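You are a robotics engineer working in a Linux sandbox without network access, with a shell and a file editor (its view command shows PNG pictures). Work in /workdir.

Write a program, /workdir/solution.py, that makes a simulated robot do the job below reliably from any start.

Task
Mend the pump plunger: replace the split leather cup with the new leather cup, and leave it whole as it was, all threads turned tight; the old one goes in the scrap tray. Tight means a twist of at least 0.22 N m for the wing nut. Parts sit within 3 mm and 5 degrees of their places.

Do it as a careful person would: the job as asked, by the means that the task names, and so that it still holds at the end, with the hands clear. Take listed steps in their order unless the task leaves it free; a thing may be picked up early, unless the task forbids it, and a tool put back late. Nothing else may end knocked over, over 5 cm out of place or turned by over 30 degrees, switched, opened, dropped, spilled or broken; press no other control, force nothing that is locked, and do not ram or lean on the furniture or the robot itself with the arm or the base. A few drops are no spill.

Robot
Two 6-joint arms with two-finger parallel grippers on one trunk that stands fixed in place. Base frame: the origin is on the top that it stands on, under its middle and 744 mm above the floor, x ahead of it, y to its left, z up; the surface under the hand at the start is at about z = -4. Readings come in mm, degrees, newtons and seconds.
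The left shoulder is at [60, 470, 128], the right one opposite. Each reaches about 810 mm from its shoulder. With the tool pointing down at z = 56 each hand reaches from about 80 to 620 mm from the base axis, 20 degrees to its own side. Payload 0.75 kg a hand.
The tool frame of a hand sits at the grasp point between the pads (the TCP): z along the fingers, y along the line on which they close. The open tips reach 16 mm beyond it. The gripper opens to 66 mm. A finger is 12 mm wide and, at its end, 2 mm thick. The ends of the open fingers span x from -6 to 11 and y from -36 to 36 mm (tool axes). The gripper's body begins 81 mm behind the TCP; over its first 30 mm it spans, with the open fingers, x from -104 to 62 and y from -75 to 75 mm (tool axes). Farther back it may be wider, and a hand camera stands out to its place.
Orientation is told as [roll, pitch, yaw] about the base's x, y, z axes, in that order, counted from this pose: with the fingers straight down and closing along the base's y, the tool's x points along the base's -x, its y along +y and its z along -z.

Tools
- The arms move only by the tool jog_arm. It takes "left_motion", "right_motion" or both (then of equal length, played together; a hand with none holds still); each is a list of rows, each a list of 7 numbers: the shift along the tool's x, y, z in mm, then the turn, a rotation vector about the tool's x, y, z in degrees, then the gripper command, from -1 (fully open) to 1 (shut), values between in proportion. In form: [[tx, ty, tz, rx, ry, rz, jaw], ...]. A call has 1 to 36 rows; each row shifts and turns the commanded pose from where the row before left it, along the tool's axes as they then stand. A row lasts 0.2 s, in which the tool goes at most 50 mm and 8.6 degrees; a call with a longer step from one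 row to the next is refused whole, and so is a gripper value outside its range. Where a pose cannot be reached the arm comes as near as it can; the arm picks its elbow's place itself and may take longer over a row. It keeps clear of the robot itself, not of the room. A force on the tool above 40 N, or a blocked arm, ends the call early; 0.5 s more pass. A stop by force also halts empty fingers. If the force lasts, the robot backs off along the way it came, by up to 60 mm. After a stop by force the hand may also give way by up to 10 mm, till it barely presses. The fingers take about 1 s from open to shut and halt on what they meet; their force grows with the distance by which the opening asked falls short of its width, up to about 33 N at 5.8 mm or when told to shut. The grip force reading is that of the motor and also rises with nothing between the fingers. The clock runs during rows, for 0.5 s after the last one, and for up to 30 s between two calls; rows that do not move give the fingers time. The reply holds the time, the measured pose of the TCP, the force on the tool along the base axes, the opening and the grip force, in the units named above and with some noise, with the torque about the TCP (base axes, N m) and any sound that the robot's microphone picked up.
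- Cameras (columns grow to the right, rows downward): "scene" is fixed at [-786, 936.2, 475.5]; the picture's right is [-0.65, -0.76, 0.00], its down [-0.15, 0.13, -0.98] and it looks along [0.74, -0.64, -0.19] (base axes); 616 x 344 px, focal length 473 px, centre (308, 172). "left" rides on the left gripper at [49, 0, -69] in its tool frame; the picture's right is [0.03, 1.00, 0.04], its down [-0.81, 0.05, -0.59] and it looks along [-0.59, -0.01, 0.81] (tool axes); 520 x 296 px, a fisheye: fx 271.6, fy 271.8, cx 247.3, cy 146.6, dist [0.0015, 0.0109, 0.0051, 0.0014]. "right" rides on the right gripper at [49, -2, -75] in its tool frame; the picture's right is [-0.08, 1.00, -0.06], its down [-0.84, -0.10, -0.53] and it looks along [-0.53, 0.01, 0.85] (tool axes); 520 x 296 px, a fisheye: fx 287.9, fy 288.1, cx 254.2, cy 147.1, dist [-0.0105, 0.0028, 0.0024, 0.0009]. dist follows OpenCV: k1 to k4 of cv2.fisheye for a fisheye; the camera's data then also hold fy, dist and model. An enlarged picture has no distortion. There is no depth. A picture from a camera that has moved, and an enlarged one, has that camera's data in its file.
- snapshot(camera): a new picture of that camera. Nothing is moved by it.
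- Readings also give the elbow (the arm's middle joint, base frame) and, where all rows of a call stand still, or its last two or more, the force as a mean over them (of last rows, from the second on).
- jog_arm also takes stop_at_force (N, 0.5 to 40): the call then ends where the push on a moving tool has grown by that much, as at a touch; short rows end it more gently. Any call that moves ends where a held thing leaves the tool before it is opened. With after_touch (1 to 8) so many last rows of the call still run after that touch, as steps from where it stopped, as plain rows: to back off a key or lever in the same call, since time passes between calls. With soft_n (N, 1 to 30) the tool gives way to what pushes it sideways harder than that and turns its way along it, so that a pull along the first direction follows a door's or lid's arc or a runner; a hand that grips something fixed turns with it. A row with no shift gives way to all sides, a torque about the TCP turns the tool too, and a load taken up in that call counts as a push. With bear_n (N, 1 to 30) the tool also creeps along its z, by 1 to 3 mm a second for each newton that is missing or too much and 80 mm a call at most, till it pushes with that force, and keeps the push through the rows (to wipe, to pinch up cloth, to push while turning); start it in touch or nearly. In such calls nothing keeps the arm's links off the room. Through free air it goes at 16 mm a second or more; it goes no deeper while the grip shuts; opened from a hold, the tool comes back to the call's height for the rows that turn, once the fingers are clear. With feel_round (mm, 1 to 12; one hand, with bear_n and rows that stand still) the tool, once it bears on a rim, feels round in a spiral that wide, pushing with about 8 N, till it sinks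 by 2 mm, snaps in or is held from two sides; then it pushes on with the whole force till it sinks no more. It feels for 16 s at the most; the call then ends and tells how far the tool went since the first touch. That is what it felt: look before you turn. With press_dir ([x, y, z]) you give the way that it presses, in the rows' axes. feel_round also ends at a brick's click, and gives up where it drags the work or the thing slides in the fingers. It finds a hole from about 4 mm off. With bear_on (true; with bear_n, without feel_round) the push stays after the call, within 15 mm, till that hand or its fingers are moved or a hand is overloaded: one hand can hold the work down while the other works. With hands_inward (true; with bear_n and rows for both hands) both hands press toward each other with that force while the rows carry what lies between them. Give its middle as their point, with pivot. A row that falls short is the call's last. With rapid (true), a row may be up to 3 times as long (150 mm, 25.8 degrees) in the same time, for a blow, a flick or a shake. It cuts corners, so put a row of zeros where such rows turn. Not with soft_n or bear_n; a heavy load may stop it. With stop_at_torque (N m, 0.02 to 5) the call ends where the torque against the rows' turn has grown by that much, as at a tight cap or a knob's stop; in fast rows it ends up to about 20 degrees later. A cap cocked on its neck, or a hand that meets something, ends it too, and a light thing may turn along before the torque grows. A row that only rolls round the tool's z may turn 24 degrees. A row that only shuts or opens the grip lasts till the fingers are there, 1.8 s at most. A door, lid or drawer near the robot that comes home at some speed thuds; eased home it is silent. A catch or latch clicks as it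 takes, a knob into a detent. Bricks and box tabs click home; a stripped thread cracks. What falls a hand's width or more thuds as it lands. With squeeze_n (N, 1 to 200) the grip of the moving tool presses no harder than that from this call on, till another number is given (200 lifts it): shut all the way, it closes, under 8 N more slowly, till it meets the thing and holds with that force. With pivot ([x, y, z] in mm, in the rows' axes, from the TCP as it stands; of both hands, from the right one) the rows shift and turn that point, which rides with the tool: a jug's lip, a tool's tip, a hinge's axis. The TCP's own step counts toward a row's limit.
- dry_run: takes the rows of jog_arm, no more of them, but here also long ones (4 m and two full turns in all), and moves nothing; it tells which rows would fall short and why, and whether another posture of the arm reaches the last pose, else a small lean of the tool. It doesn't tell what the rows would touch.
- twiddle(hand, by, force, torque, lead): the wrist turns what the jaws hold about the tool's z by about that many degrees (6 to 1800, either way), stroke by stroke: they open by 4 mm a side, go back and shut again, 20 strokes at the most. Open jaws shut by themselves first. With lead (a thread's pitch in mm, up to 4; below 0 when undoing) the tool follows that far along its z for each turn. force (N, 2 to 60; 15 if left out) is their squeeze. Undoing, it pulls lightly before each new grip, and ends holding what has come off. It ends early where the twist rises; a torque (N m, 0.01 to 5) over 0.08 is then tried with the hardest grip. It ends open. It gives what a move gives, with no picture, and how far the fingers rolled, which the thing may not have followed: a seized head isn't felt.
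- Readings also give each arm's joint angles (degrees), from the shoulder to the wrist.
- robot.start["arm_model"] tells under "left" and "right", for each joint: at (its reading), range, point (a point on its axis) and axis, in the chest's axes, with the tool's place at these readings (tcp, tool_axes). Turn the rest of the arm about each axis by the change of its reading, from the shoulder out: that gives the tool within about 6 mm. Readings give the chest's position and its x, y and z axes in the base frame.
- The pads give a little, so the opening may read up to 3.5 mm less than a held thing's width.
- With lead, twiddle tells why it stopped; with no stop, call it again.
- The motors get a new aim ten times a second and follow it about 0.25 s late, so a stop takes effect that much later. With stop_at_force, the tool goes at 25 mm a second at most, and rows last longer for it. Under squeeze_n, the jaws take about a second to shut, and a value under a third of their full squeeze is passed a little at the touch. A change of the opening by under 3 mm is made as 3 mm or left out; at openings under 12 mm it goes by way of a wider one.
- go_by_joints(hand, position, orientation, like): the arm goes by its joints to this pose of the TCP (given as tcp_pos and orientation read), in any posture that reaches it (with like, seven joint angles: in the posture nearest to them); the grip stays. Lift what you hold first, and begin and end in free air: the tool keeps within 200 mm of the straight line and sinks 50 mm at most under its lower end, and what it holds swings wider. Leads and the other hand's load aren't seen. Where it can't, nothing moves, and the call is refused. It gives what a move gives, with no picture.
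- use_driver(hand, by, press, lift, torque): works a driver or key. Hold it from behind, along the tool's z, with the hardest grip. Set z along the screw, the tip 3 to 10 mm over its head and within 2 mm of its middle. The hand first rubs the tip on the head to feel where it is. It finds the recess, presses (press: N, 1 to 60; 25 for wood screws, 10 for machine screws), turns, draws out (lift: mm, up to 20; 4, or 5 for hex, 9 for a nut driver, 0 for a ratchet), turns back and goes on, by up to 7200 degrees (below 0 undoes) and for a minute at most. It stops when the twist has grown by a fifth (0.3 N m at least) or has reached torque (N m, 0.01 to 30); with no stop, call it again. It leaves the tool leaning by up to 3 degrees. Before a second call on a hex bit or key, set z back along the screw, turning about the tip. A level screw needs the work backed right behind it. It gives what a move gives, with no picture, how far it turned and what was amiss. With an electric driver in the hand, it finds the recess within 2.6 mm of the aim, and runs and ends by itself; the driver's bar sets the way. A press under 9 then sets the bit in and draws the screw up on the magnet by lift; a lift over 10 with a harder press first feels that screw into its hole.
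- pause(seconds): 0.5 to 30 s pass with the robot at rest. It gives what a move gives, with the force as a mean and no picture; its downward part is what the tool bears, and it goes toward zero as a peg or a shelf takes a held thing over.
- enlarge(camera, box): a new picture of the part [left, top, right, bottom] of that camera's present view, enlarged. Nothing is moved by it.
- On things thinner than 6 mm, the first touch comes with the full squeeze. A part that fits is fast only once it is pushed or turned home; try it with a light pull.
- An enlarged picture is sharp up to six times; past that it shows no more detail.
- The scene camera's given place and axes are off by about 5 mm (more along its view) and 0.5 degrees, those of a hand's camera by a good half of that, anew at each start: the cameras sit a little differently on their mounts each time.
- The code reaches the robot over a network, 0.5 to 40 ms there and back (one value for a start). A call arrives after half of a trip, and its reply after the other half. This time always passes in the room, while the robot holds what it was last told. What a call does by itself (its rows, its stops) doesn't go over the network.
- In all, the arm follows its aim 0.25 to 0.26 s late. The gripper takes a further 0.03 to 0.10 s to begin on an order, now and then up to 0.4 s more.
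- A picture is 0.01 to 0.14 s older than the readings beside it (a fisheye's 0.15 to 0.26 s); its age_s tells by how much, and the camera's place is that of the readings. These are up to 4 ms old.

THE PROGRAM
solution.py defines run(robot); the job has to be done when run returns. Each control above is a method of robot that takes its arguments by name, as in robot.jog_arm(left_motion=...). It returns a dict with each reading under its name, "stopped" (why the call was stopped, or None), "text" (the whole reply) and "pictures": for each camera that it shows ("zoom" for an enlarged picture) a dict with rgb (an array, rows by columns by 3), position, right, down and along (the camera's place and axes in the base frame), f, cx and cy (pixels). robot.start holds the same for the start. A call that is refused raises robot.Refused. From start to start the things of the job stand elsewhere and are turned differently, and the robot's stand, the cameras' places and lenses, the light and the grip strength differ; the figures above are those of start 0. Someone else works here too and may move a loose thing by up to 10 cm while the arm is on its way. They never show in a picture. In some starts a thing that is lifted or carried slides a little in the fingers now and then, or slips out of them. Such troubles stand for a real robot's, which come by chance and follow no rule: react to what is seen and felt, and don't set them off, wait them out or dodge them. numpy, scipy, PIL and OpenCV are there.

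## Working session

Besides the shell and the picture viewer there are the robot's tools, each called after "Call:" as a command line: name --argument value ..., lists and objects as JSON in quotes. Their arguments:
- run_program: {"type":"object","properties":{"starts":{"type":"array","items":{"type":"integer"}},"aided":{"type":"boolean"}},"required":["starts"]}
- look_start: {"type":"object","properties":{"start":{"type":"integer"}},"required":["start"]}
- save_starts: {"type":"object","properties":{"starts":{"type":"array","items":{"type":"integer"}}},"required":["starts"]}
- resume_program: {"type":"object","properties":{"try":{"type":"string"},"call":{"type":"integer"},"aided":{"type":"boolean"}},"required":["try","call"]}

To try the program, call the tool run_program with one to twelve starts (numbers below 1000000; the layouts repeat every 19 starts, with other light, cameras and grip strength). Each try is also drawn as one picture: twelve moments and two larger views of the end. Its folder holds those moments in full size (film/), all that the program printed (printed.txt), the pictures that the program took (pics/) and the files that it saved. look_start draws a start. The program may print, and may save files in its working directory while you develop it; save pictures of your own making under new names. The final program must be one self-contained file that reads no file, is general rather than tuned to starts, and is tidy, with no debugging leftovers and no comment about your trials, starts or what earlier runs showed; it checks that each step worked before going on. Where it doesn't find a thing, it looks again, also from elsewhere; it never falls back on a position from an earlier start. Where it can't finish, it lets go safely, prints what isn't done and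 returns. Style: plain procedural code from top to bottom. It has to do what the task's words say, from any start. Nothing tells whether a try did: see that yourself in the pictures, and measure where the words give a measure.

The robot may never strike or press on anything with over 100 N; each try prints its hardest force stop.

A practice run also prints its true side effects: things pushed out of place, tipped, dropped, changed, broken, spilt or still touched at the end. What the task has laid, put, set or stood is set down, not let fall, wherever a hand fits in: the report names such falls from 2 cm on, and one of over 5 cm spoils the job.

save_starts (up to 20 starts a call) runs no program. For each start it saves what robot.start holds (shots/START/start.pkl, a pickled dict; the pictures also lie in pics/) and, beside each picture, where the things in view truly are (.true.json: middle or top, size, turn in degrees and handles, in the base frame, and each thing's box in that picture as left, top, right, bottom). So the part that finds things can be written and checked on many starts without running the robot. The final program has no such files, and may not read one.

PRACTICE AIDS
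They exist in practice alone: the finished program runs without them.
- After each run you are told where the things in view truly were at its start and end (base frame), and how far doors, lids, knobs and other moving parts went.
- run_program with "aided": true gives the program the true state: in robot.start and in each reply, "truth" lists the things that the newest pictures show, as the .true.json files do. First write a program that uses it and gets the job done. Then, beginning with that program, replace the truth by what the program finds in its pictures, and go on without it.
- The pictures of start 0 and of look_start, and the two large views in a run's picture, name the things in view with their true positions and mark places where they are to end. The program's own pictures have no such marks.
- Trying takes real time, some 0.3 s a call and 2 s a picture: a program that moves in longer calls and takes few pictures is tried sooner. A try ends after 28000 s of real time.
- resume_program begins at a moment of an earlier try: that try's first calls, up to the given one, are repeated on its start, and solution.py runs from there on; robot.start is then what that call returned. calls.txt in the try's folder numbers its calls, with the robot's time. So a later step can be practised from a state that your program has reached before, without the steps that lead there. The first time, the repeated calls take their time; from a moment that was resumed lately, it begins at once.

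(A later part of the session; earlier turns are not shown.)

Call:
run_program --starts '[38,40,44,45,46,47,48,49]' --aided true

```text
start 38: the program ran to its end; ended at 1210 s after 1182 calls; force stops 0; side effects: none; picture: runs/021_start38/film.png
truly, at the start (base frame, mm): leather cup middle [121.0, 128.0, 4.0], turned -16.0 degrees; leather cup middle [207.0, -36.0, 113.0], turned -91.0 degrees; brass follower middle [207.0, -36.0, 129.0], turned -91.0 degrees; steel collar middle [207.0, -36.0, 141.0], turned -91.0 degrees; wing nut middle [207.0, -36.0, 157.0], turned 32.0 degrees; split leather cup middle [207.0, -36.0, 91.0], turned -91.0 degrees; scrap top [156.0, -165.0, 0.0], turned -71.0 degrees; plunger leaflet middle [489.0, -58.0, 124.0], turned -82.0 degrees; scrap tray middle [156.0, -165.0, 8.0], turned -71.0 degrees
truly, at the end (base frame, mm): leather cup middle [207.0, -36.0, 91.0], turned -19.0 degrees; leather cup middle [206.0, -36.0, 113.0], turned -88.0 degrees; brass follower middle [207.0, -35.0, 129.0], turned -86.0 degrees; steel collar middle [207.0, -36.0, 141.0], turned -90.0 degrees; wing nut middle [83.0, -352.0, 8.0], turned -43.0 degrees; split leather cup middle [174.0, -164.0, 8.0], turned -86.0 degrees; scrap top [162.0, -165.0, 0.0], turned -70.0 degrees; scrap tray middle [162.0, -165.0, 8.0], turned -70.0 degrees; plunger leaflet middle [489.0, -58.0, 124.0], turned -82.0 degrees
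Giving up: the wing nut is nowhere to be seen. Not done: turn the wing nut tight.

start 40: the program ran to its end; ended at 938 s after 806 calls; force stops 0; side effects: none; picture: runs/021_start40/film.png
truly, at the start (base frame, mm): leather cup middle [273.0, 59.0, 88.0], turned -90.0 degrees; leather cup middle [244.0, 164.0, -1.0], turned 86.0 degrees; brass follower middle [273.0, 59.0, 127.0], turned -90.0 degrees; steel collar middle [273.0, 59.0, 139.0], turned -90.0 degrees; wing nut middle [273.0, 59.0, 156.0], turned -90.0 degrees; split leather cup middle [273.0, 59.0, 110.0], turned -90.0 degrees; scrap top [338.0, -215.0, -5.0], turned -83.0 degrees; scrap tray middle [338.0, -215.0, 3.0], turned -83.0 degrees; plunger leaflet middle [531.0, 182.0, 116.0], turned -73.0 degrees
truly, at the end (base frame, mm): leather cup middle [273.0, 59.0, 88.0], turned -90.0 degrees; leather cup middle [272.0, 60.0, 110.0], turned -67.0 degrees; brass follower middle [273.0, 60.0, 126.0], turned -91.0 degrees; steel collar middle [273.0, 59.0, 139.0], turned -91.0 degrees; wing nut middle [273.0, 59.0, 155.0], turned 0.0 degrees; split leather cup middle [338.0, -217.0, 3.0], turned -147.0 degrees; scrap top [338.0, -215.0, -5.0], turned -83.0 degrees; scrap tray middle [338.0, -215.0, 3.0], turned -83.0 degrees; plunger leaflet middle [531.0, 182.0, 116.0], turned -73.0 degrees

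start 44: the program ran to its end; ended at 1041 s after 916 calls; force stops 0; side effects: none; picture: runs/021_start44/film.png
truly, at the start (base frame, mm): leather cup middle [167.0, -2.0, 88.0], turned 85.0 degrees; leather cup middle [215.0, -165.0, 3.0], turned 67.0 degrees; brass follower middle [167.0, -2.0, 125.0], turned 85.0 degrees; steel collar middle [167.0, -2.0, 137.0], turned 85.0 degrees; wing nut middle [167.0, -2.0, 156.0], turned 176.0 degrees; split leather cup middle [167.0, -2.0, 110.0], turned 85.0 degrees; scrap top [160.0, 170.0, -1.0], turned 62.0 degrees; scrap tray middle [160.0, 170.0, 8.0], turned 62.0 degrees
truly, at the end (base frame, mm): leather cup middle [167.0, -2.0, 88.0], turned 84.0 degrees; leather cup middle [167.0, -3.0, 110.0], turned 99.0 degrees; brass follower middle [167.0, -2.0, 125.0], turned 77.0 degrees; steel collar middle [167.0, -3.0, 137.0], turned 83.0 degrees; wing nut middle [167.0, -2.0, 153.0], turned 173.0 degrees; split leather cup middle [166.0, 167.0, 7.0], turned 53.0 degrees; scrap top [160.0, 170.0, -1.0], turned 62.0 degrees; scrap tray middle [160.0, 170.0, 8.0], turned 62.0 degrees

start 45: the program ran to its end; ended at 965 s after 824 calls; force stops 0; side effects: none; picture: runs/021_start45/film.png
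truly, at the start (base frame, mm): leather cup middle [295.0, 11.0, 92.0], turned -88.0 degrees; leather cup middle [356.0, 128.0, 5.0], turned -139.0 degrees; brass follower middle [295.0, 11.0, 129.0], turned -88.0 degrees; steel collar middle [295.0, 11.0, 141.0], turned -88.0 degrees; wing nut middle [295.0, 11.0, 159.0], turned -53.0 degrees; split leather cup middle [295.0, 11.0, 113.0], turned -88.0 degrees; scrap top [250.0, -158.0, 2.0], turned -89.0 degrees; scrap tray middle [250.0, -158.0, 11.0], turned -89.0 degrees; plunger leaflet middle [575.0, 47.0, 123.0], turned -84.0 degrees
truly, at the end (base frame, mm): leather cup middle [295.0, 11.0, 92.0], turned -88.0 degrees; leather cup middle [294.0, 12.0, 113.0], turned -113.0 degrees; brass follower middle [295.0, 11.0, 129.0], turned -89.0 degrees; steel collar middle [295.0, 12.0, 141.0], turned -89.0 degrees; wing nut middle [295.0, 11.0, 156.0], turned -25.0 degrees; split leather cup middle [263.0, -158.0, 10.0], turned -119.0 degrees; scrap top [250.0, -158.0, 2.0], turned -89.0 degrees; scrap tray middle [250.0, -158.0, 11.0], turned -89.0 degrees

start 46: the program ran to its end; ended at 534 s after 418 calls; force stops 0; side effects: pl follower is still touched; picture: runs/021_start46/film.png
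truly, at the start (base frame, mm): leather cup middle [286.0, 231.0, 2.0], turned -9.0 degrees; leather cup middle [276.0, 25.0, 105.0], turned -88.0 degrees; brass follower middle [276.0, 25.0, 120.0], turned -88.0 degrees; steel collar middle [276.0, 25.0, 132.0], turned -88.0 degrees; wing nut middle [276.0, 25.0, 147.0], turned 128.0 degrees; split leather cup middle [276.0, 25.0, 84.0], turned -88.0 degrees; scrap top [253.0, -235.0, -1.0], turned -106.0 degrees; scrap tray middle [253.0, -235.0, 9.0], turned -106.0 degrees; plunger leaflet middle [556.0, 55.0, 127.0], turned -80.0 degrees
truly, at the end (base frame, mm): leather cup middle [286.0, 231.0, 2.0], turned -9.0 degrees; brass spacer middle [276.0, 25.0, 100.0], turned -88.0 degrees; leather cup middle [174.0, 234.0, 2.0], turned -102.0 degrees; brass follower middle [174.0, 234.0, 17.0], turned -102.0 degrees; steel collar middle [144.0, 152.0, -1.0], turned -53.0 degrees; wing nut middle [230.0, 165.0, 6.0], turned 166.0 degrees; split leather cup middle [276.0, 26.0, 85.0], turned -88.0 degrees; scrap top [253.0, -235.0, -1.0], turned -106.0 degrees; scrap tray middle [253.0, -235.0, 9.0], turned -106.0 degrees; plunger leaflet middle [556.0, 55.0, 127.0], turned -80.0 degrees
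Giving up: the follower does not get to the bench. Not done: put the split cup in the scrap tray; build up the plunger with the new cup; turn the wing nut tight.
The left hand is not clear: something is in the way where the follower should be laid.

start 47: the program ran to its end; ended at 511 s after 409 calls; force stops 0; side effects: pl split is still touched; picture: runs/021_start47/film.png
truly, at the start (base frame, mm): leather cup middle [218.0, 75.0, 86.0], turned -89.0 degrees; leather cup middle [244.0, 192.0, -2.0], turned 93.0 degrees; brass follower middle [218.0, 75.0, 124.0], turned -89.0 degrees; steel collar middle [218.0, 75.0, 137.0], turned -89.0 degrees; wing nut middle [218.0, 75.0, 153.0], turned -11.0 degrees; split leather cup middle [218.0, 75.0, 108.0], turned -89.0 degrees; scrap top [158.0, -166.0, -6.0], turned -54.0 degrees; plunger leaflet middle [509.0, 213.0, 129.0], turned -98.0 degrees
truly, at the end (base frame, mm): leather cup middle [218.0, 74.0, 86.0], turned -89.0 degrees; brass spacer middle [218.0, 74.0, 103.0], turned -89.0 degrees; leather cup middle [244.0, 192.0, -2.0], turned 93.0 degrees; brass follower middle [68.0, 223.0, -2.0], turned -66.0 degrees; steel collar middle [138.0, 292.0, -5.0], turned -81.0 degrees; wing nut middle [153.0, 208.0, 2.0], turned 60.0 degrees; split leather cup middle [343.0, -6.0, 208.0], turned -67.0 degrees; scrap top [158.0, -166.0, -6.0], turned -54.0 degrees; plunger leaflet middle [509.0, 213.0, 129.0], turned -98.0 degrees; scrap tray middle [158.0, -166.0, 2.0], turned -54.0 degrees
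Giving up: row 1 steps farther than a row can; nothing moved. Not done: put the split cup in the scrap tray; build up the plunger with the new cup; turn the wing nut tight.
The right hand is not clear: row 1 steps farther than a row can; nothing moved.

start 48: the program ran to its end; ended at 1195 s after 1125 calls; force stops 0; side effects: none; picture: runs/021_start48/film.png
truly, at the start (base frame, mm): leather cup middle [270.0, 193.0, 0.0], turned 141.0 degrees; leather cup middle [180.0, 42.0, 103.0], turned -83.0 degrees; brass follower middle [180.0, 42.0, 118.0], turned -83.0 degrees; steel collar middle [180.0, 42.0, 130.0], turned -83.0 degrees; wing nut middle [180.0, 42.0, 146.0], turned 46.0 degrees; split leather cup middle [180.0, 42.0, 83.0], turned -83.0 degrees; scrap top [96.0, -214.0, -4.0], turned -118.0 degrees; plunger leaflet middle [443.0, 103.0, 122.0], turned -86.0 degrees; scrap tray middle [96.0, -214.0, 5.0], turned -118.0 degrees
truly, at the end (base frame, mm): leather cup middle [179.0, 43.0, 83.0], turned 112.0 degrees; leather cup middle [179.0, 42.0, 103.0], turned -78.0 degrees; brass follower middle [180.0, 43.0, 118.0], turned -61.0 degrees; steel collar middle [180.0, 43.0, 130.0], turned -79.0 degrees; wing nut middle [180.0, 42.0, 145.0], turned 116.0 degrees; split leather cup middle [96.0, -216.0, 4.0], turned -171.0 degrees; scrap top [96.0, -214.0, -4.0], turned -118.0 degrees; scrap tray middle [96.0, -214.0, 5.0], turned -118.0 degrees; plunger leaflet middle [443.0, 103.0, 122.0], turned -86.0 degrees

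start 49: the program ran to its end; ended at 1200 s after 1145 calls; force stops 0; side effects: none; picture: runs/021_start49/film.png
truly, at the start (base frame, mm): leather cup middle [183.0, 56.0, 3.0], turned 49.0 degrees; leather cup middle [265.0, 163.0, 120.0], turned -84.0 degrees; brass follower middle [265.0, 163.0, 137.0], turned -84.0 degrees; steel collar middle [265.0, 163.0, 150.0], turned -84.0 degrees; wing nut middle [265.0, 163.0, 169.0], turned -77.0 degrees; split leather cup middle [265.0, 163.0, 97.0], turned -84.0 degrees; scrap top [313.0, -134.0, -2.0], turned -60.0 degrees; plunger leaflet middle [554.0, 250.0, 134.0], turned -99.0 degrees
truly, at the end (base frame, mm): leather cup middle [265.0, 162.0, 97.0], turned -23.0 degrees; leather cup middle [265.0, 162.0, 120.0], turned -80.0 degrees; brass follower middle [266.0, 162.0, 137.0], turned -85.0 degrees; steel collar middle [265.0, 163.0, 150.0], turned -86.0 degrees; wing nut middle [265.0, 163.0, 167.0], turned 124.0 degrees; split leather cup middle [311.0, -134.0, 7.0], turned -132.0 degrees; scrap top [313.0, -134.0, -2.0], turned -60.0 degrees; scrap tray middle [313.0, -134.0, 7.0], turned -60.0 degrees; plunger leaflet middle [554.0, 250.0, 134.0], turned -99.0 degrees
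```

```bash
cd /workdir && wc -l src/*.py && cat mk.sh && ls dev runs | head -80
```

```text
  228 src/1_base.py
   70 src/2_edges.py
   96 src/3_calib.py
   47 src/4_parts.py
  111 src/5_survey.py
   86 src/6_plan.py
  230 src/7_hands.py
  152 src/8_nut.py
  234 src/9_run.py
 1254 total
#!/bin/bash
# usage: ./mk.sh exp.py  (dev build)   or ./mk.sh (final build)
cd /workdir
if [ -n "$1" ]; then cat src/*.py dev/hook.py "$@" > solution.py; else cat src/*.py > solution.py; fi
(cat src/*.py; echo "def dbg(*a): print(*a)") > dev/sol.py
python3 -m py_compile solution.py
dev:
a1.py
a2.py
ba.py
ba1.pkl
ba10.pkl
ba9.pkl
cases.py
e1.py
e2.py
e3.py
e4.py
e5.py
ed.py
fitm.py
fz.py
hook.py
keep.pkl
kin.py
lay.py
lib0.py
mont.py
off.py
sfm.py
sfm1.pkl
sfm10.pkl
sfm9.pkl
show.py
sol.py
t1.py
t10.py
t11.py
t12.py
t13.py
t14.py
t15.py
t16.py
t17.py
t18.py
t19.py
t2.py
t3.py
t4.py
t5.py
t6.py
t7.py
t8.py
t9.py
tl.sh

runs:
002_start7
003_start1
004_start1
004_start10
004_start9
005_start10
005_start9
006_start1
007_start1
008_start10
009_start0
009_start11
009_start2
009_start3
009_start5
009_start6
010_start23
010_start26
010_start27
010_start31
010_start32
010_start33
010_start34
010_start35
010_start36
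010_start37
011_start20
011_start21
011_start25
```

```bash
cd /workdir && cat src/1_base.py src/2_edges.py src/3_calib.py
```

```text
"""Mend the pump plunger: swap the split leather cup for the new one.

Lengths are mm, angles degrees. Poses are 4 x 4 matrices in a level frame that lies on the base frame.
"""
from types import SimpleNamespace

import cv2
import numpy as np
from scipy import ndimage
from scipy.optimize import least_squares
from scipy.spatial.transform import Rotation

JOINTS = [0, 1, 3, 4, 5, 6]  # the six real joints among the seven readings
OPENING = 66.0
FULL_SQUEEZE, CUP_SQUEEZE = 200, 7  # newtons; a loose cup goes oval in a hard grip
TIP = 16.0  # the fingertips reach this far beyond the TCP
WRIST = 200.0  # the wrist lies this far behind it
UP = np.array([0.0, 0.0, 1.0])
FINGER = np.array([(-9.1, 2.0, -9), (-1.9, 0.1, TIP), (8.4, 0.1, TIP), (8.4, 1.6, TIP), (12.8, 9.4, -4)])  # outline when shut

job = SimpleNamespace()


class Stuck(Exception):
    """A step that could not be done."""


# ---------------------------------------------------------------- geometry

def frame(at=(0, 0, 0), turn=(0, 0, 0)):
    pose = np.eye(4)
    pose[:3, :3] = cv2.Rodrigues(np.radians(np.array(turn, float)))[0]
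    pose[:3, 3] = at
    return pose


def turn_of(pose):
    return Rotation.from_matrix(pose[:3, :3]).as_rotvec(degrees=True)


def carry(pose, points):
    return np.asarray(points) @ pose[:3, :3].T + pose[:3, 3]


def pointing_down(at, yaw):
    return frame(at, (0, 0, yaw)) @ frame(turn=(0, 180, 0))


def heading(vector):
    return np.degrees(np.arctan2(vector[1], vector[0]))


def wrap(angle, period=360):
    return (angle + period / 2) % period - period / 2


def length(vectors):
    return np.linalg.norm(vectors, axis=-1)


# ---------------------------------------------------------------- the arms

def make_arm(name):
    model = job.reading["arm_model"][name]
    chest = np.array(job.reading["chest position"])
    tool = frame(chest + model["tcp"], turn_of(np.array(model["tool_axes"]).T))
    arm = SimpleNamespace(name=name, side=1 if name == "left" else -1, tool=tool, jaw=-1.0, held=None,
                          at=np.array(model["at"])[JOINTS], limits=np.array(model["range"])[JOINTS],
                          points=chest + np.array(model["point"])[JOINTS], axes=np.array(model["axis"])[JOINTS],
                          errors=np.zeros(19), slack=np.zeros(6), friction={1: [8.0], -1: [6.0]},
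                          lens=job.reading["pictures"][name])
    arm.mount = np.linalg.inv(read_pose(arm)) @ camera_pose(arm.lens)
    return arm


def joints(arm):
    return np.array(job.reading[arm.name + "_joint angles"])[JOINTS]


def wrist_roll(arm):
    return -arm.side * joints(arm)[5]


def gap(arm):
    return job.reading[arm.name + "_finger_gap"]


def read_pose(arm):
    turn = Rotation.from_euler("xyz", job.reading[arm.name + "_orientation"], degrees=True)
    return frame(job.reading[arm.name + "_tcp_pos"], turn.as_rotvec(degrees=True)) @ frame(turn=(0, 180, 0))


def chain(arm, angles):
    """The tool's pose, and a point and the direction of each joint's axis, at these joint angles."""
    pose, points, axes = np.eye(4), [], []
    for point, axis, angle in zip(arm.points, arm.axes, angles - arm.at):
        points.append(carry(pose, point))
        axes.append(pose[:3, :3] @ axis)
        link = frame(turn=axis * angle)
        link[:3, 3] = point - link[:3, :3] @ point
        pose = pose @ link
    return pose @ arm.tool, np.array(points), np.array(axes)


def jacobian(arm, angles):
    pose, points, axes = chain(arm, angles)
    return np.vstack([np.radians(np.cross(axes, pose[:3, 3] - points)).T, axes.T])


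def difference(goal, pose):
    """The shift and the turn, in base axes, that lead from pose to goal."""
    return np.r_[goal[:3, 3] - pose[:3, 3], turn_of(goal[:3, :3] @ pose[:3, :3].T)]


def correction(arm, angles, errors):
    """What carries a pose that is read at these joint angles to where it truly is.

    errors: 0-5 joint offsets, 6-7 sag of shoulder and elbow, 8-12 shift and lean of the arm's foot,
    13-18 shift and turn of the camera on its mount.
    """
    read, points, _ = chain(arm, angles)
    elbow, wrist = (points[[2, 4], :2] - points[0, :2]) @ (read[:2, 3] - points[0, :2]) / length(read[:2, 3] - points[0, :2])
    sag = np.zeros(6)
    sag[1:3] = (0.03 + errors[6:8]) * [0.0076 * elbow + 0.0125 * wrist, 0.0125 * (wrist - elbow)]
    foot = frame(points[0] + errors[8:11], (*errors[11:13], 0)) @ frame(-points[0])
    return foot @ chain(arm, angles + errors[:6] + sag)[0] @ np.linalg.inv(read)


def true_pose(arm):
    return correction(arm, joints(arm), arm.errors) @ read_pose(arm)


def jog(arm, steps, **options):
    rows = [[*map(float, step), float(arm.jaw)] for step in steps]
    job.reading = job.robot.jog_arm(**{arm.name + "_motion": rows}, **options)
    stopped = job.reading["stopped"] or ""
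    if stopped and "stop_at_torque" not in options and (arm.held or "left the tool" not in stopped):
        raise Stuck(stopped)
    return stopped


def shift(arm, motion, speed=30.0, rest=0):
    """Shift and turn the tool by motion (base axes), first taking up the play that friction gives the joints."""
    before, start = joints(arm), read_pose(arm)
    rates = jacobian(arm, before)
    wanted = np.linalg.solve(rates, motion)
    play = np.array([0.1, 0.6 + length(start[:2, 3] - arm.points[0, :2]) / 650, 0.5, 0.1, 0.2, 0.0])
    extra = 0.7 * (np.sign(wanted) * play - arm.slack) * np.clip(abs(wanted) / 0.4 - 0.25, 0, 1)
    roll = abs(motion[3:] @ start[:3, 2]) > 0.999 * length(motion[3:]) and length(motion[:3]) == 0
    count = int(np.clip(np.ceil(max(length(motion[:3]) / speed, length(motion[3:]) / (20 if roll else 7))), 1, 34 - rest))
    parts = [motion / count] * count
    if length(extra) > 0.5:
        parts.insert(0, rates @ extra)
    else:
        parts[0] = parts[0] + rates @ extra
    steps, axes = [], start[:3, :3]
    for part in parts:
        steps.append(np.r_[part[:3] @ axes, part[3:] @ axes])
        axes = frame(turn=part[3:])[:3, :3] @ axes
    jog(arm, steps + [np.zeros(6)] * rest)
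    went = joints(arm) - before
    arm.slack = np.where(abs(went) > 0.45, np.sign(went) * play, np.clip(arm.slack + wanted + extra - went, -play, play))


def roll_at(arm, pose):
    """About the angle that the wrist's last joint needs for a pose."""
    return wrap(heading(carry(pose, -WRIST * UP) - arm.points[0]) - heading(pose[:3, 1]) + 90)


def move(arm, goal, within=3.0, speed=30.0, tries=4):
    """Bring the tool to a true pose; tells whether it got there."""
    roll = roll_at(arm, goal) - wrist_roll(arm)
    if abs(roll) > 70:
        shift(arm, np.r_[0, 0, 0, roll * read_pose(arm)[:3, 2]])
    for _ in range(tries):
        miss = difference(goal, true_pose(arm))
        if length(miss[:3]) < within and length(miss[3:]) < 0.7 + within / 3:
            return True
        shift(arm, difference(np.linalg.inv(correction(arm, joints(arm), arm.errors)) @ goal, read_pose(arm)), speed, rest=2)
    return length(difference(goal, true_pose(arm))[:3]) < 2 * within


# ---------------------------------------------------------------- the cameras

def camera_pose(picture):
    return frame(picture["position"], turn_of(np.array([picture["right"], picture["down"], picture["along"]]).T))


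def mount_error(arm, errors):
    return frame(errors[13:16] @ arm.mount[:3, :3], errors[16:19])


def place_view(view, errors):
    """The true pose of the camera that took this view."""
    return correction(view.arm, view.angles, errors) @ view.read @ mount_error(view.arm, errors)


def tool_of(view):
    return view.pose @ np.linalg.inv(view.arm.mount @ mount_error(view.arm, view.arm.errors))


def look(arm, at, radius):
    """An enlarged picture of what lies within radius of a point."""
    x, y, z = carry(np.linalg.inv(true_pose(arm) @ arm.mount), at)
    lens, (rows, columns) = arm.lens, arm.lens["rgb"].shape[:2]
    bend = lens["f"] * np.arctan2(np.hypot(x, y), z) / max(np.hypot(x, y), 1e-6)
    half = min(lens["f"] * np.arctan(radius / length([x, y, z])), 0.4 * columns)
    u = np.clip(lens["cx"] + bend * x, half, columns - half)
    v = np.clip(lens["cy"] + bend * y, 10, rows - 10)
    tall = min(half, v, rows - v)
    picture = job.robot.enlarge(camera=arm.name, box=[int(u - half), int(v - tall), int(u + half), int(v + tall)])["pictures"]["zoom"]
    view = SimpleNamespace(arm=arm, angles=joints(arm), gap=gap(arm), read=camera_pose(picture), rgb=picture["rgb"],
                           fields={}, f=picture["f"], middle=np.array([picture["cx"], picture["cy"]]) - 0.5)
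    view.pose = place_view(view, arm.errors)
    view.clear = clear_of_fingers(view)
    return view


def project(view, points):
    local = (points - view.pose[:3, 3]) @ view.pose[:3, :3]
    return view.middle + view.f * local[..., :2] / np.maximum(local[..., 2:], 1.0)


def sample(image, pixels):
    """The image's values at an n x m array of pixels; zero outside it."""
    return cv2.remap(image, pixels.astype(np.float32), None, cv2.INTER_LINEAR)



# ---------------------------------------------------------------- laying outlines on pictures

SEEN = 0.4  # an outline that fits this well counts as seen


def edge_field(view, blur):
    """For each pixel, how clear an edge is there (0 to 1) times the cosine and sine of twice its direction."""
    if blur not in view.fields:
        image = cv2.GaussianBlur(np.sqrt(view.rgb + np.float32(8)), (0, 0), blur)
        across, down = (cv2.Sobel(image, -1, *order, scale=blur / 8) for order in ((1, 0), (0, 1)))
        field = np.dstack([(across ** 2 - down ** 2).sum(2), (2 * across * down).sum(2)])
        strength = np.sqrt(length(field))[..., None] + 1e-6
        view.fields[blur] = field / (strength * (strength + 0.04 + 2 * np.median(strength[::4, ::4])))
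    return view.fields[blur]


def trace(corners, spacing=1.0):
    """Short strokes (n x 2 x 3) along the lines from corner to corner."""
    corners, strokes = np.array(corners, float), []
    for start, end in zip(corners, corners[1:]):
        count = max(1, round(length(end - start) / spacing))
        shares = (np.arange(count)[:, None] + [0.5, 0.6]) / count
        strokes.append(start + shares[..., None] * (end - start))
    return np.concatenate(strokes)


def agreement(view, strokes, blur, shifts=np.zeros((1, 1, 3))):
    """How well each stroke lies on an edge of the view, for each of the shifts."""
    ends = project(view, strokes)
    twice = 2 * np.arctan2(*(ends[:, 1] - ends[:, 0]).T[::-1])
    found = sample(edge_field(view, blur), project(view, strokes[:, 0] + shifts))
    return -found[..., 0] * np.cos(twice) - found[..., 1] * np.sin(twice)


def fit(views, outline, pose, reach):
    """The pose near the given one at which outline(view, pose) lies best on the views' edges, and how well.

    reach tells how far to search along and about each of the pose's own axes.
    """
    reach = np.r_[reach, np.zeros(6 - len(reach))]
    ways = np.diag(reach)[reach > 0]
    place, step = np.zeros(len(ways)), None
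    while step is None or step > 0.2:
        now = pose @ frame(*(place @ ways).reshape(2, 3))
        if step is None or step > 1.5:
            outlines = [outline(view, now) for view in views]
        seen = [(view, carry(now, strokes), (ways[:, None, :3] + np.cross(np.radians(ways[:, None, 3:]), strokes[:, 0])) @ now[:3, :3].T)
                for view, strokes in zip(views, outlines) if len(strokes)]
        count = sum(map(len, outlines))
        if count < 12:
            return now, 0.0
        crossing = []
        for view, strokes, rates in seen:
            start, end = project(view, strokes[:, 0]), project(view, strokes[:, 1])
            normal = (end - start)[:, ::-1] * [1, -1] / (length(end - start)[:, None] + 1e-9)
            crossing.append(100 * ((project(view, strokes[:, 0] + rates / 100) - start) * normal).sum(2))
        axes, pixels, _ = np.linalg.svd(np.hstack(crossing) / np.sqrt(count), full_matrices=False)
        if step is None:
            step = max(2.0, 2 ** np.ceil(np.log2(np.prod(2 * np.maximum(pixels, 2)) / 6000) / len(ways)))
            spans = np.floor(pixels / step)
        else:
            step, spans = step / 2, np.full(len(ways), 2)
        grid = np.stack(np.meshgrid(*[np.arange(-span, span + 1) for span in spans]), -1).reshape(-1, len(ways))
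        tries = (grid * step / (pixels + 1e-6)) @ axes.T
        tries = tries[(length(place + tries) <= 1) & (length(grid / np.maximum(spans, 1)) < 1.2)]
        scores = sum(agreement(view, strokes, max(1.0, 0.75 * step), np.tensordot(tries, rates, 1)).sum(1) for view, strokes, rates in seen)
        place = place + tries[scores.argmax()]
    return pose @ frame(*(place @ ways).reshape(2, 3)), scores.max() / count

# ---------------------------------------------------------------- calibration on the bench's grain

def plane(low, high, step, height):
    x, y = np.meshgrid(np.arange(low[0], high[0], step), np.arange(low[1], high[1], step))
    return np.stack([x, y, np.full(x.shape, height)], -1)


def clear_of_fingers(view):
    """1 where the view shows the room, 0 where it shows the fingers."""
    mask = np.ones(view.rgb.shape[:2], np.uint8)
    for side in (-1, 1):
        corners = np.r_[FINGER, [(-16, 3.8, -34), (20, 21, -34), (-20, 0, -60), (-20, 40, -60)]]
        corners = project(view, carry(tool_of(view), (corners + [0, view.gap / 2 - 0.5, 0]) * [1, side, 1]))
        cv2.fillConvexPoly(mask, cv2.convexHull(corners.astype(np.int32)), 0)
    return mask


def finger_outline(view, pose):
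    return np.concatenate([trace((FINGER + [0, view.gap / 2, 0]) * [1, side, 1], 0.7) for side in (-1, 1)])


def find_fingertips(arm):
    """Where the middle between the fingertips lies in the axes of the hand's camera; None if they are not seen."""
    view = look(arm, carry(true_pose(arm), TIP * UP), 45)
    pose, score = fit([view], finger_outline, tool_of(view), [14, 14, 14, 0, 0, 2])
    return carry(np.linalg.inv(view.pose) @ pose, TIP * UP) if score > 0.5 else None


def find_marks(view):
    """Marks of the bench, as rays in the camera's axes, with their looks as seen from straight above."""
    eye = view.pose[:3, 3]
    height, step = eye[2] - job.bench, 0.9
    middle = eye + view.pose[:3, 2] * 0.75 * height
    grid = plane(middle - 0.8 * height, middle + 0.8 * height, step, job.bench)
    pixels = project(view, grid)
    grey = np.log(sample(view.rgb, pixels).mean(2, dtype=np.float32) + 10)
    grain = cv2.GaussianBlur(grey, (0, 0), 0.7) - cv2.GaussianBlur(grey, (0, 0), 5)
    grain = (128 + 127 * np.tanh(12 * grain)).astype(np.uint8)
    sift = cv2.SIFT_create(2500, contrastThreshold=0.01, edgeThreshold=12)
    found = sift.detect(grain, cv2.erode(sample(view.clear, pixels), np.ones((21, 21))))
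    found, looks = sift.compute(grain, [cv2.KeyPoint(*at, size, 0, 1, octave) for at, size, octave in
                                        sorted({(k.pt, k.size, k.octave) for k in found if k.size < 12})])
    view.looks = looks
    view.spots = grid[0, 0] + step * np.array([(*k.pt, 0) for k in found]).reshape(-1, 3)
    view.rays = (view.spots - eye) @ view.pose[:3, :3]


def add_view(view):
    """Keep a view for the calibration, with the marks that it shares with the earlier ones."""
    find_marks(view)
    if len(view.spots) < 20:
        return
    for index, other in enumerate(job.views):
        pairs = np.array([(a.queryIdx, a.trainIdx) for a, b in cv2.BFMatcher().knnMatch(view.looks, other.looks, 2)
                          if a.distance < 0.8 * b.distance], int).reshape(-1, 2)
        pairs = pairs[length(view.spots[pairs[:, 0]] - other.spots[pairs[:, 1]]) < 130]
        if len(pairs) < 12:
            continue
        agree = cv2.findHomography(view.spots[pairs[:, 0], :2], other.spots[pairs[:, 1], :2], cv2.RANSAC, 1.2)[1]
        pairs = pairs[agree.ravel() > 0]
        if len(pairs) >= 12:
            job.matches += [(len(job.views), index, *view.rays[a], *other.rays[b]) for a, b in pairs[::len(pairs) // 80 + 1]]
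    job.views.append(view)


def calibrate():
    """Fit the errors of both arms and the bench's height, so that every mark lies in one place in all views."""
    matches = np.array(job.matches)
    if len(matches) < 200:
        raise Stuck("the hand cameras show too little of the bench to calibrate the arms")
    spread = np.r_[0.8, 0.8, 0.8, 3, 3, 3, 0.02, 0.02, 0.5, 0.5, 0.3, 0.3, 0.3, 3, 3, 3, 0.3, 0.3, 0.3]
    spread = np.r_[spread, spread, 20]

    def misses(values, scale):
        errors = dict(left=values[:19], right=values[19:38])
        poses = np.array([place_view(view, errors[view.arm.name]) for view in job.views])
        spots = []
        for index, rays in ((matches[:, 0], matches[:, 2:5]), (matches[:, 1], matches[:, 5:8])):
            pose = poses[index.astype(int)]
            rays = np.einsum("nij,nj->ni", pose[:, :3, :3], rays)
            spots.append(pose[:, :2, 3] + rays[:, :2] * ((values[38] - pose[:, 2, 3]) / rays[:, 2])[:, None])
        apart = spots[0] - spots[1]
        job.scatter = np.median(length(apart))
        tips = [(carry(arm.mount @ mount_error(arm, errors[arm.name]), arm.tips) - TIP * UP) / 0.05 for arm in job.arms]
        return np.r_[(apart / np.sqrt(1 + (length(apart)[:, None] / scale) ** 2)).ravel(), values / spread, np.ravel(tips)]

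    values = np.r_[job.arms[0].errors, job.arms[1].errors, job.bench]
    for scale in (100, 8, 1):
        values = least_squares(misses, values, args=(scale,), x_scale=spread, max_nfev=8, ftol=1e-4).x
    job.arms[0].errors, job.arms[1].errors, job.bench = values[:19], values[19:38], values[38]
    for view in job.views:
        view.pose = place_view(view, view.arm.errors)
    if job.scatter > 1.5:
        raise Stuck("the arms could not be calibrated")
```

```bash
cd /workdir && cat src/4_parts.py src/5_survey.py src/6_plan.py
```

```text
# ---------------------------------------------------------------- the parts' shapes

# Half cross-sections as (radius, height) and seats above the bench, for a plunger of the usual size.
SECTIONS = dict(
    cup=[(28.5, 0), (27.7, 15), (10.45, 16.1), (10.45, 12.7), (25.5, 12.7), (26, 0)],
    spacer=[(23.2, 0.3), (23.2, 16.8), (22.2, 18), (10.55, 18), (10.55, 0)],
    follower=[(26.1, 0), (26.1, 6.3), (25, 7.6), (17, 7.6), (17, 14.8), (16.4, 15.9), (10.6, 15.9), (10.6, 0)],
    collar=[(14.1, 0.1), (14.1, 8), (13.5, 8.7), (4.55, 8.7), (4.55, 0)],
    nut=[(9.4, 0.2), (9.4, 10.9), (8.8, 11.6), (4.35, 11.6), (4.35, 0)],
    rod=[(10, 88), (10, 135.6), (7.9, 137.8), (4, 137.8), (4, 160), (3, 161.5), (0, 161.5), (0, 88)])
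WING = [(9.4, 2), (12.1, 2.3), (21, 12), (21.7, 15), (20.5, 21), (18.5, 22.3), (12, 21.2), (7.2, 11.9)]
WING_HALF = 1.9
STACK = [("cup", 88), ("spacer", 104), ("cup", 110), ("follower", 126), ("collar", 142), ("nut", 151)]
NUT_SEAT, STUD_TOP, PITCH = 151, 161.5, 1.25
TRAY = np.array([66.0, 56.0])  # half its length and width


def outline_of(parts, scale, hiding=()):
    """The outline function for (name, height) parts on one axis; the hiding ones only cover the others."""
    solid = np.zeros((2, 2000, 320), np.uint8)
    for name, height in [*parts, *hiding]:
        for layer, corners in enumerate([SECTIONS[name], WING][:1 + (name == "nut")]):
            cv2.fillPoly(solid[layer], [np.int32(10 * (np.array(corners) + [0, height + 1]))], 1)
    solid = ndimage.minimum_filter(solid, (1, 4, 4))

    def outline(view, pose):
        eye = carry(np.linalg.inv(pose), view.pose[:3, 3]) / scale
        strokes = []
        for name, height in parts:
            section = np.array(SECTIONS[name]) + [0, height]
            for radius, z in section[section[:, 0] > 0]:
                angles = np.linspace(0, 2 * np.pi, int(24 + 3 * radius), endpoint=False)[:, None] + [0, 0.01]
                strokes.append(np.stack([radius * np.cos(angles), radius * np.sin(angles), z + 0 * angles], -1))
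            if name == "nut":
                strokes += [trace([(face * WING_HALF, side * r, height + z) for r, z in WING]) for side in (-1, 1) for face in (-1, 1)]
        strokes = np.concatenate(strokes)
        rays = (eye - strokes[:, :1]) / length(eye - strokes[:, :1])[..., None]
        x, y, z = np.moveaxis(strokes[:, :1] + rays * np.geomspace(0.6, 70, 60)[:, None], -1, 0)
        rows = np.clip(10 * (z + 1), 0, 1999).astype(int)
        hidden = solid[0, rows, np.minimum(10 * np.hypot(x, y), 319).astype(int)] | (
            solid[1, rows, np.minimum(10 * abs(y), 319).astype(int)] & (abs(x) < WING_HALF - 0.2))
        strokes = scale * strokes[~hidden.any(1)]
        return strokes[sample(view.clear, project(view, carry(pose, strokes[None, :, 0])))[0] > 0] if len(strokes) else strokes

    return outline


# ---------------------------------------------------------------- finding things

AREA = np.array([(-150, -480), (560, 480)])  # the part of the bench that the arms can work on
CELL = 1.5
# Where the left hand looks over the bench from, as x, y, z, yaw and lean; the right hand mirrors them.
STATIONS = np.array([(260, 330, 320, -40, 0), (330, 220, 310, -130, 0), (230, 110, 305, -160, -8), (130, 230, 305, -175, -8),
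                     (150, 130, 310, -70, 15), (220, 120, 305, -10, 0), (100, 220, 310, 70, 10)])


def from_above(view, grid):
    """The view's colours on a level grid, and 1 where it shows them."""
    pixels = project(view, grid)
    shown = cv2.erode(sample(view.clear, pixels), np.ones((7, 7))) * (length(grid - view.pose[:3, 3]) < 560)
    return sample(view.rgb, pixels), shown.astype(np.float32)


def bare_bench(views):
    """True for the cells of AREA where all views show the same grain at the bench's height."""
    grid = plane(*AREA, CELL, job.bench)
    total = squares = count = 0
    for view in views:
        rgb, shown = from_above(view, grid)
        grey = np.log(rgb.mean(2, dtype=np.float32) + 10)
        grain = cv2.GaussianBlur(grey, (0, 0), 0.9) - cv2.GaussianBlur(grey, (0, 0), 2.5)
        grain *= shown / np.sqrt(cv2.GaussianBlur(grain ** 2, (0, 0), 3) + 1e-6)
        total, squares, count = total + grain, squares + grain ** 2, count + shown
    return cv2.GaussianBlur(total ** 2 - squares, (0, 0), 6) > 0.33 * (cv2.GaussianBlur((count - 1) * squares, (0, 0), 6) + 0.5)


def ring_places(views, rings, area, step, count):
    """The places in the area where level circles, given as (radius, height), lie best on the views' edges."""
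    total = seen = 0
    for radius, height in rings:
        grid = plane(*area, step, height)
        x, y = np.meshgrid(*[np.arange(-int(radius / step) - 1, int(radius / step) + 2)] * 2)
        ring = np.maximum(1 - abs(np.hypot(x, y) - radius / step), 0)
        ring, twice = ring / ring.sum(), 2 * np.arctan2(y, x)
        for view in views:
            rgb, shown = from_above(view, grid)
            field = edge_field(SimpleNamespace(rgb=rgb, fields={}), 1) * shown[..., None]
            total += cv2.filter2D(field[..., 0], -1, ring * np.cos(twice)) + cv2.filter2D(field[..., 1], -1, ring * np.sin(twice))
            seen += cv2.filter2D(shown, -1, ring)
    score = total / (seen + 0.2 * len(rings) * len(views))
    peaks = ndimage.maximum_filter(score, int(20 / step)) == score
    return grid[peaks][np.argsort(-score[peaks])[:count], :2]


def on_bench(place):
    return np.r_[place[:2], job.bench]


def views_of(point, views):
    """Up to five of the views, the nearest ones that show the point."""
    showing = [view for view in views if sample(view.clear, project(view, point[None, None]))[0, 0]]
    return sorted(showing, key=lambda view: length(view.pose[:3, 3] - point))[:5]


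def best(fits):
    return max(fits, key=lambda found: found[1])


def find_plunger(views):
    """Find the foot of the plunger's axis and its rough scale; tells whether the views show it."""
    fits = []
    for scale in (0.92, 0.96, 1.0, 1.04, 1.08):
        rings = [(scale * radius, job.bench + scale * height) for radius, height in ((25.6, 133), (14, 150.5), (9.1, 163))]
        outline = outline_of(STACK[:5], scale)
        for place in ring_places(views, rings, [(-40, -330), (480, 330)], 2, 2):
            foot = on_bench(place)
            fits.append((*fit(views_of(foot + 140 * UP, views), outline, frame(foot), [5, 5, 4]), scale))
    pose, score, scale = best(fits)
    dbg("plunger", [(f[0][:3, 3].round(), round(f[1], 2), f[2]) for f in sorted(fits, key=lambda f: -f[1])])
    job.foot, job.scale = on_bench(pose[:3, 3]), scale + (pose[2, 3] - job.bench) / 140
    return score > SEEN


def find_tray(views):
    """The pose of the red scrap tray, with x along its long side; None if the views don't show it."""
    grid = plane(*AREA, 3, job.bench + 20)
    redness = []
    for view in views:
        rgb, shown = from_above(view, grid)
        red, green, _ = np.log(cv2.blur(rgb, (3, 3)) + 6.0).transpose(2, 0, 1)
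        redness.append(np.ma.masked_array(red - green - np.percentile((red - green)[shown > 0], 40), shown == 0))
    redness = np.clip(np.ma.median(np.ma.array(redness), 0).filled(0), 0, None)
    fits, offsets = [], plane((-108, -108), (109, 109), 3, 0)
    for yaw in range(0, 180, 6):
        beyond = (abs(carry(frame(turn=-yaw * UP), offsets))[..., :2] - TRAY).max(-1)
        floor, rim, around = beyond < -6, abs(beyond + 1) < 5, abs(beyond - 13) < 6
        score = cv2.filter2D(redness, -1, (floor / floor.sum() + rim / rim.sum()) / 2 - around / around.sum())
        fits.append((frame(on_bench(grid.reshape(-1, 3)[score.argmax()]), yaw * UP), score.max()))
    pose, score = best(fits)
    dbg("tray", pose[:3, 3], heading(pose[:3, 0]), round(score, 2))
    return pose if score > 0.1 else None


def search(part, views, area):
    """Find where in the area a loose part lies on the bench; tells whether the views show it there."""
    section = job.scale * np.array(SECTIONS[part.shape])
    rings = [(radius, job.bench + height) for radius, height in section[section[:, 1] > 0.8 * section[:, 1].max()]]
    fits = [(None, 0)]
    for place in ring_places(views, rings, area, 1.2, 8):
        if all(length(place - other.pose[:2, 3]) > 20 for other in job.parts if other is not part):
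            fits.append(fit(views_of(on_bench(place), views), outline_of([(part.shape, 0)], job.scale), frame(on_bench(place)), [5, 5, 6]))
    pose, score = best(fits)
    dbg("search", part.name, [(f[0][:3, 3].round(), round(f[1], 2)) for f in sorted(fits[1:], key=lambda f: -f[1])[:3]])
    if score > SEEN:
        part.pose, part.place = pose, "bench"
    return score > SEEN


# ---------------------------------------------------------------- where a hand fits in

REACH = 582.0  # from the shoulder to the wrist, with the elbow still a little bent
LEANS = (0, 15, 30, 40)
HAND = np.array([(x, side * y, z) for side in (-1, 1) for x, y, z in [
    (-3, 36, 14), (9, 36, 14), (-7, 42, 0), (12, 42, 0), (-16, 54, -34), (20, 54, -34), (62, 18, -66), (42, 18, -66),
    (-104, 22, -95), (-70, 22, -95), *[(x, y, -81) for x in (-30, 0, 30) for y in (15, 45, 75)]]], float)
GRIP_HEIGHT = dict(cup=8.5, spacer=10, follower=13.5, collar=7, nut=10)  # of the spot 4 mm behind the fingertips
GRIP_WIDTH = dict(cup=56, spacer=46, follower=33.2, collar=27, nut=42.5)


def leaning(at, yaw, lean):
    return pointing_down(at, yaw) @ frame(turn=(0, -lean, 0))


def station(arm, x, y, z, yaw, lean):
    return leaning((x, y * arm.side, z), yaw * arm.side, lean)


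def facing(arm, point):
    return heading(point - arm.points[0])


def grasp(shape, at, yaw, lean):
    """The tool's pose for holding a part that stands at a place."""
    return leaning(at + GRIP_HEIGHT[shape] * job.scale * UP, yaw, lean) @ frame((-2.0 * (shape != "nut"), 0, 4 - TIP))


def obstacles(but):
    """Upright cylinders (x, y, radius, height) round all that is known to stand on the bench."""
    found = [(0, 0, 52, 400), (*job.foot[:2], 68, 65), (*job.foot[:2], 12, 178)]
    found += [(*job.foot[:2], 31, (part.seat + 22) * job.scale) for part in job.parts if part.place == "rod"]
    found += [(*arm.points[0, :2], 70, 180) for arm in job.arms]
    found += [(*carry(job.tray, (x, y, 0))[:2], 42, 27) for x in (-36, 36) for y in (-24, 24)]
    found += [(*part.pose[:2, 3], 31, 25) for part in job.parts if part is not but and part.place == "bench"]
    return np.array(found)


def bare_radius(points):
    """How far the bare bench reaches round each point; below zero where there is none."""
    cells = (points[..., :2] - AREA[0]) / CELL
    return ndimage.map_coordinates(job.bare, [cells[..., 1], cells[..., 0]], order=0, mode="nearest")


def clearance(points, but):
    """The room round each point. What is neither bare bench nor a known thing is taken to rise steeply."""
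    height = points[..., 2] - job.bench
    room = bare_radius(points) + height / 3
    for x, y, radius, top in obstacles(but):
        room = np.minimum(room, np.maximum(np.hypot(points[..., 0] - x, points[..., 1] - y) - radius, height - top))
    return room


def approaches(arm, part, places, lean):
    """For each place, the room that the arm has at its best yaw to hold the part there, and that yaw."""
    places, yaws, rooms, merits = np.atleast_2d(places), np.arange(0, 360, 15), [], []
    if part.shape == "nut" and part.place == "bench" and length(places[0] - part.pose[:3, 3]) == 0:
        yaws = heading(part.pose[:3, 0]) + np.array([0, 180])
    for yaw in yaws:
        pose = grasp(part.shape, 0 * UP, yaw, lean)
        wrists = places + carry(pose, -WRIST * UP)
        spans = wrists - arm.points[1]
        forearm = wrists[:, None] - spans[:, None] * np.linspace(0, 0.3, 5)[:, None] * [1, 1, 0]
        room = np.minimum(clearance(places[:, None] + carry(pose, HAND), part).min(1), clearance(forearm, part).min(1) - 32)
        roll = abs(wrap(heading(spans.T) - yaw))
        rooms.append(np.where((length(spans) < REACH) & (length(spans[:, :2]) > 140) & (roll < 150), room, -1000))
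        merits.append(np.minimum(rooms[-1], 25) - roll / (10 if lean else 30))
    choice = np.argmax(merits, 0)
    return np.array(rooms)[choice, np.arange(len(places))], yaws[choice]


def free_place(part, hands):
    """A place on the bare bench, near the plunger, where each of the (arm, lean) can hold the part; and the room there."""
    places = plane(*AREA, 14, job.bench).reshape(-1, 3)
    around = np.minimum(clearance(places, part), length(places - job.foot) - 90) - 36
    plates = np.min([abs(places - arm.points[0])[:, :2].max(1) for arm in job.arms], 0)
    usable = (around > 0) & (plates > 145)
    places, room = places[usable], around[usable] + 8
    if not len(places):
        raise Stuck("there is no room on the bench for the " + part.name)
    for arm, lean in hands:
        room = np.minimum(room, approaches(arm, part, places, lean)[0])
    choice = np.argmax(np.minimum(room, 26) - length(places - job.foot) / 60 - length(places - hands[0][0].points[0]) / 80)
    return places[choice], room[choice]
```

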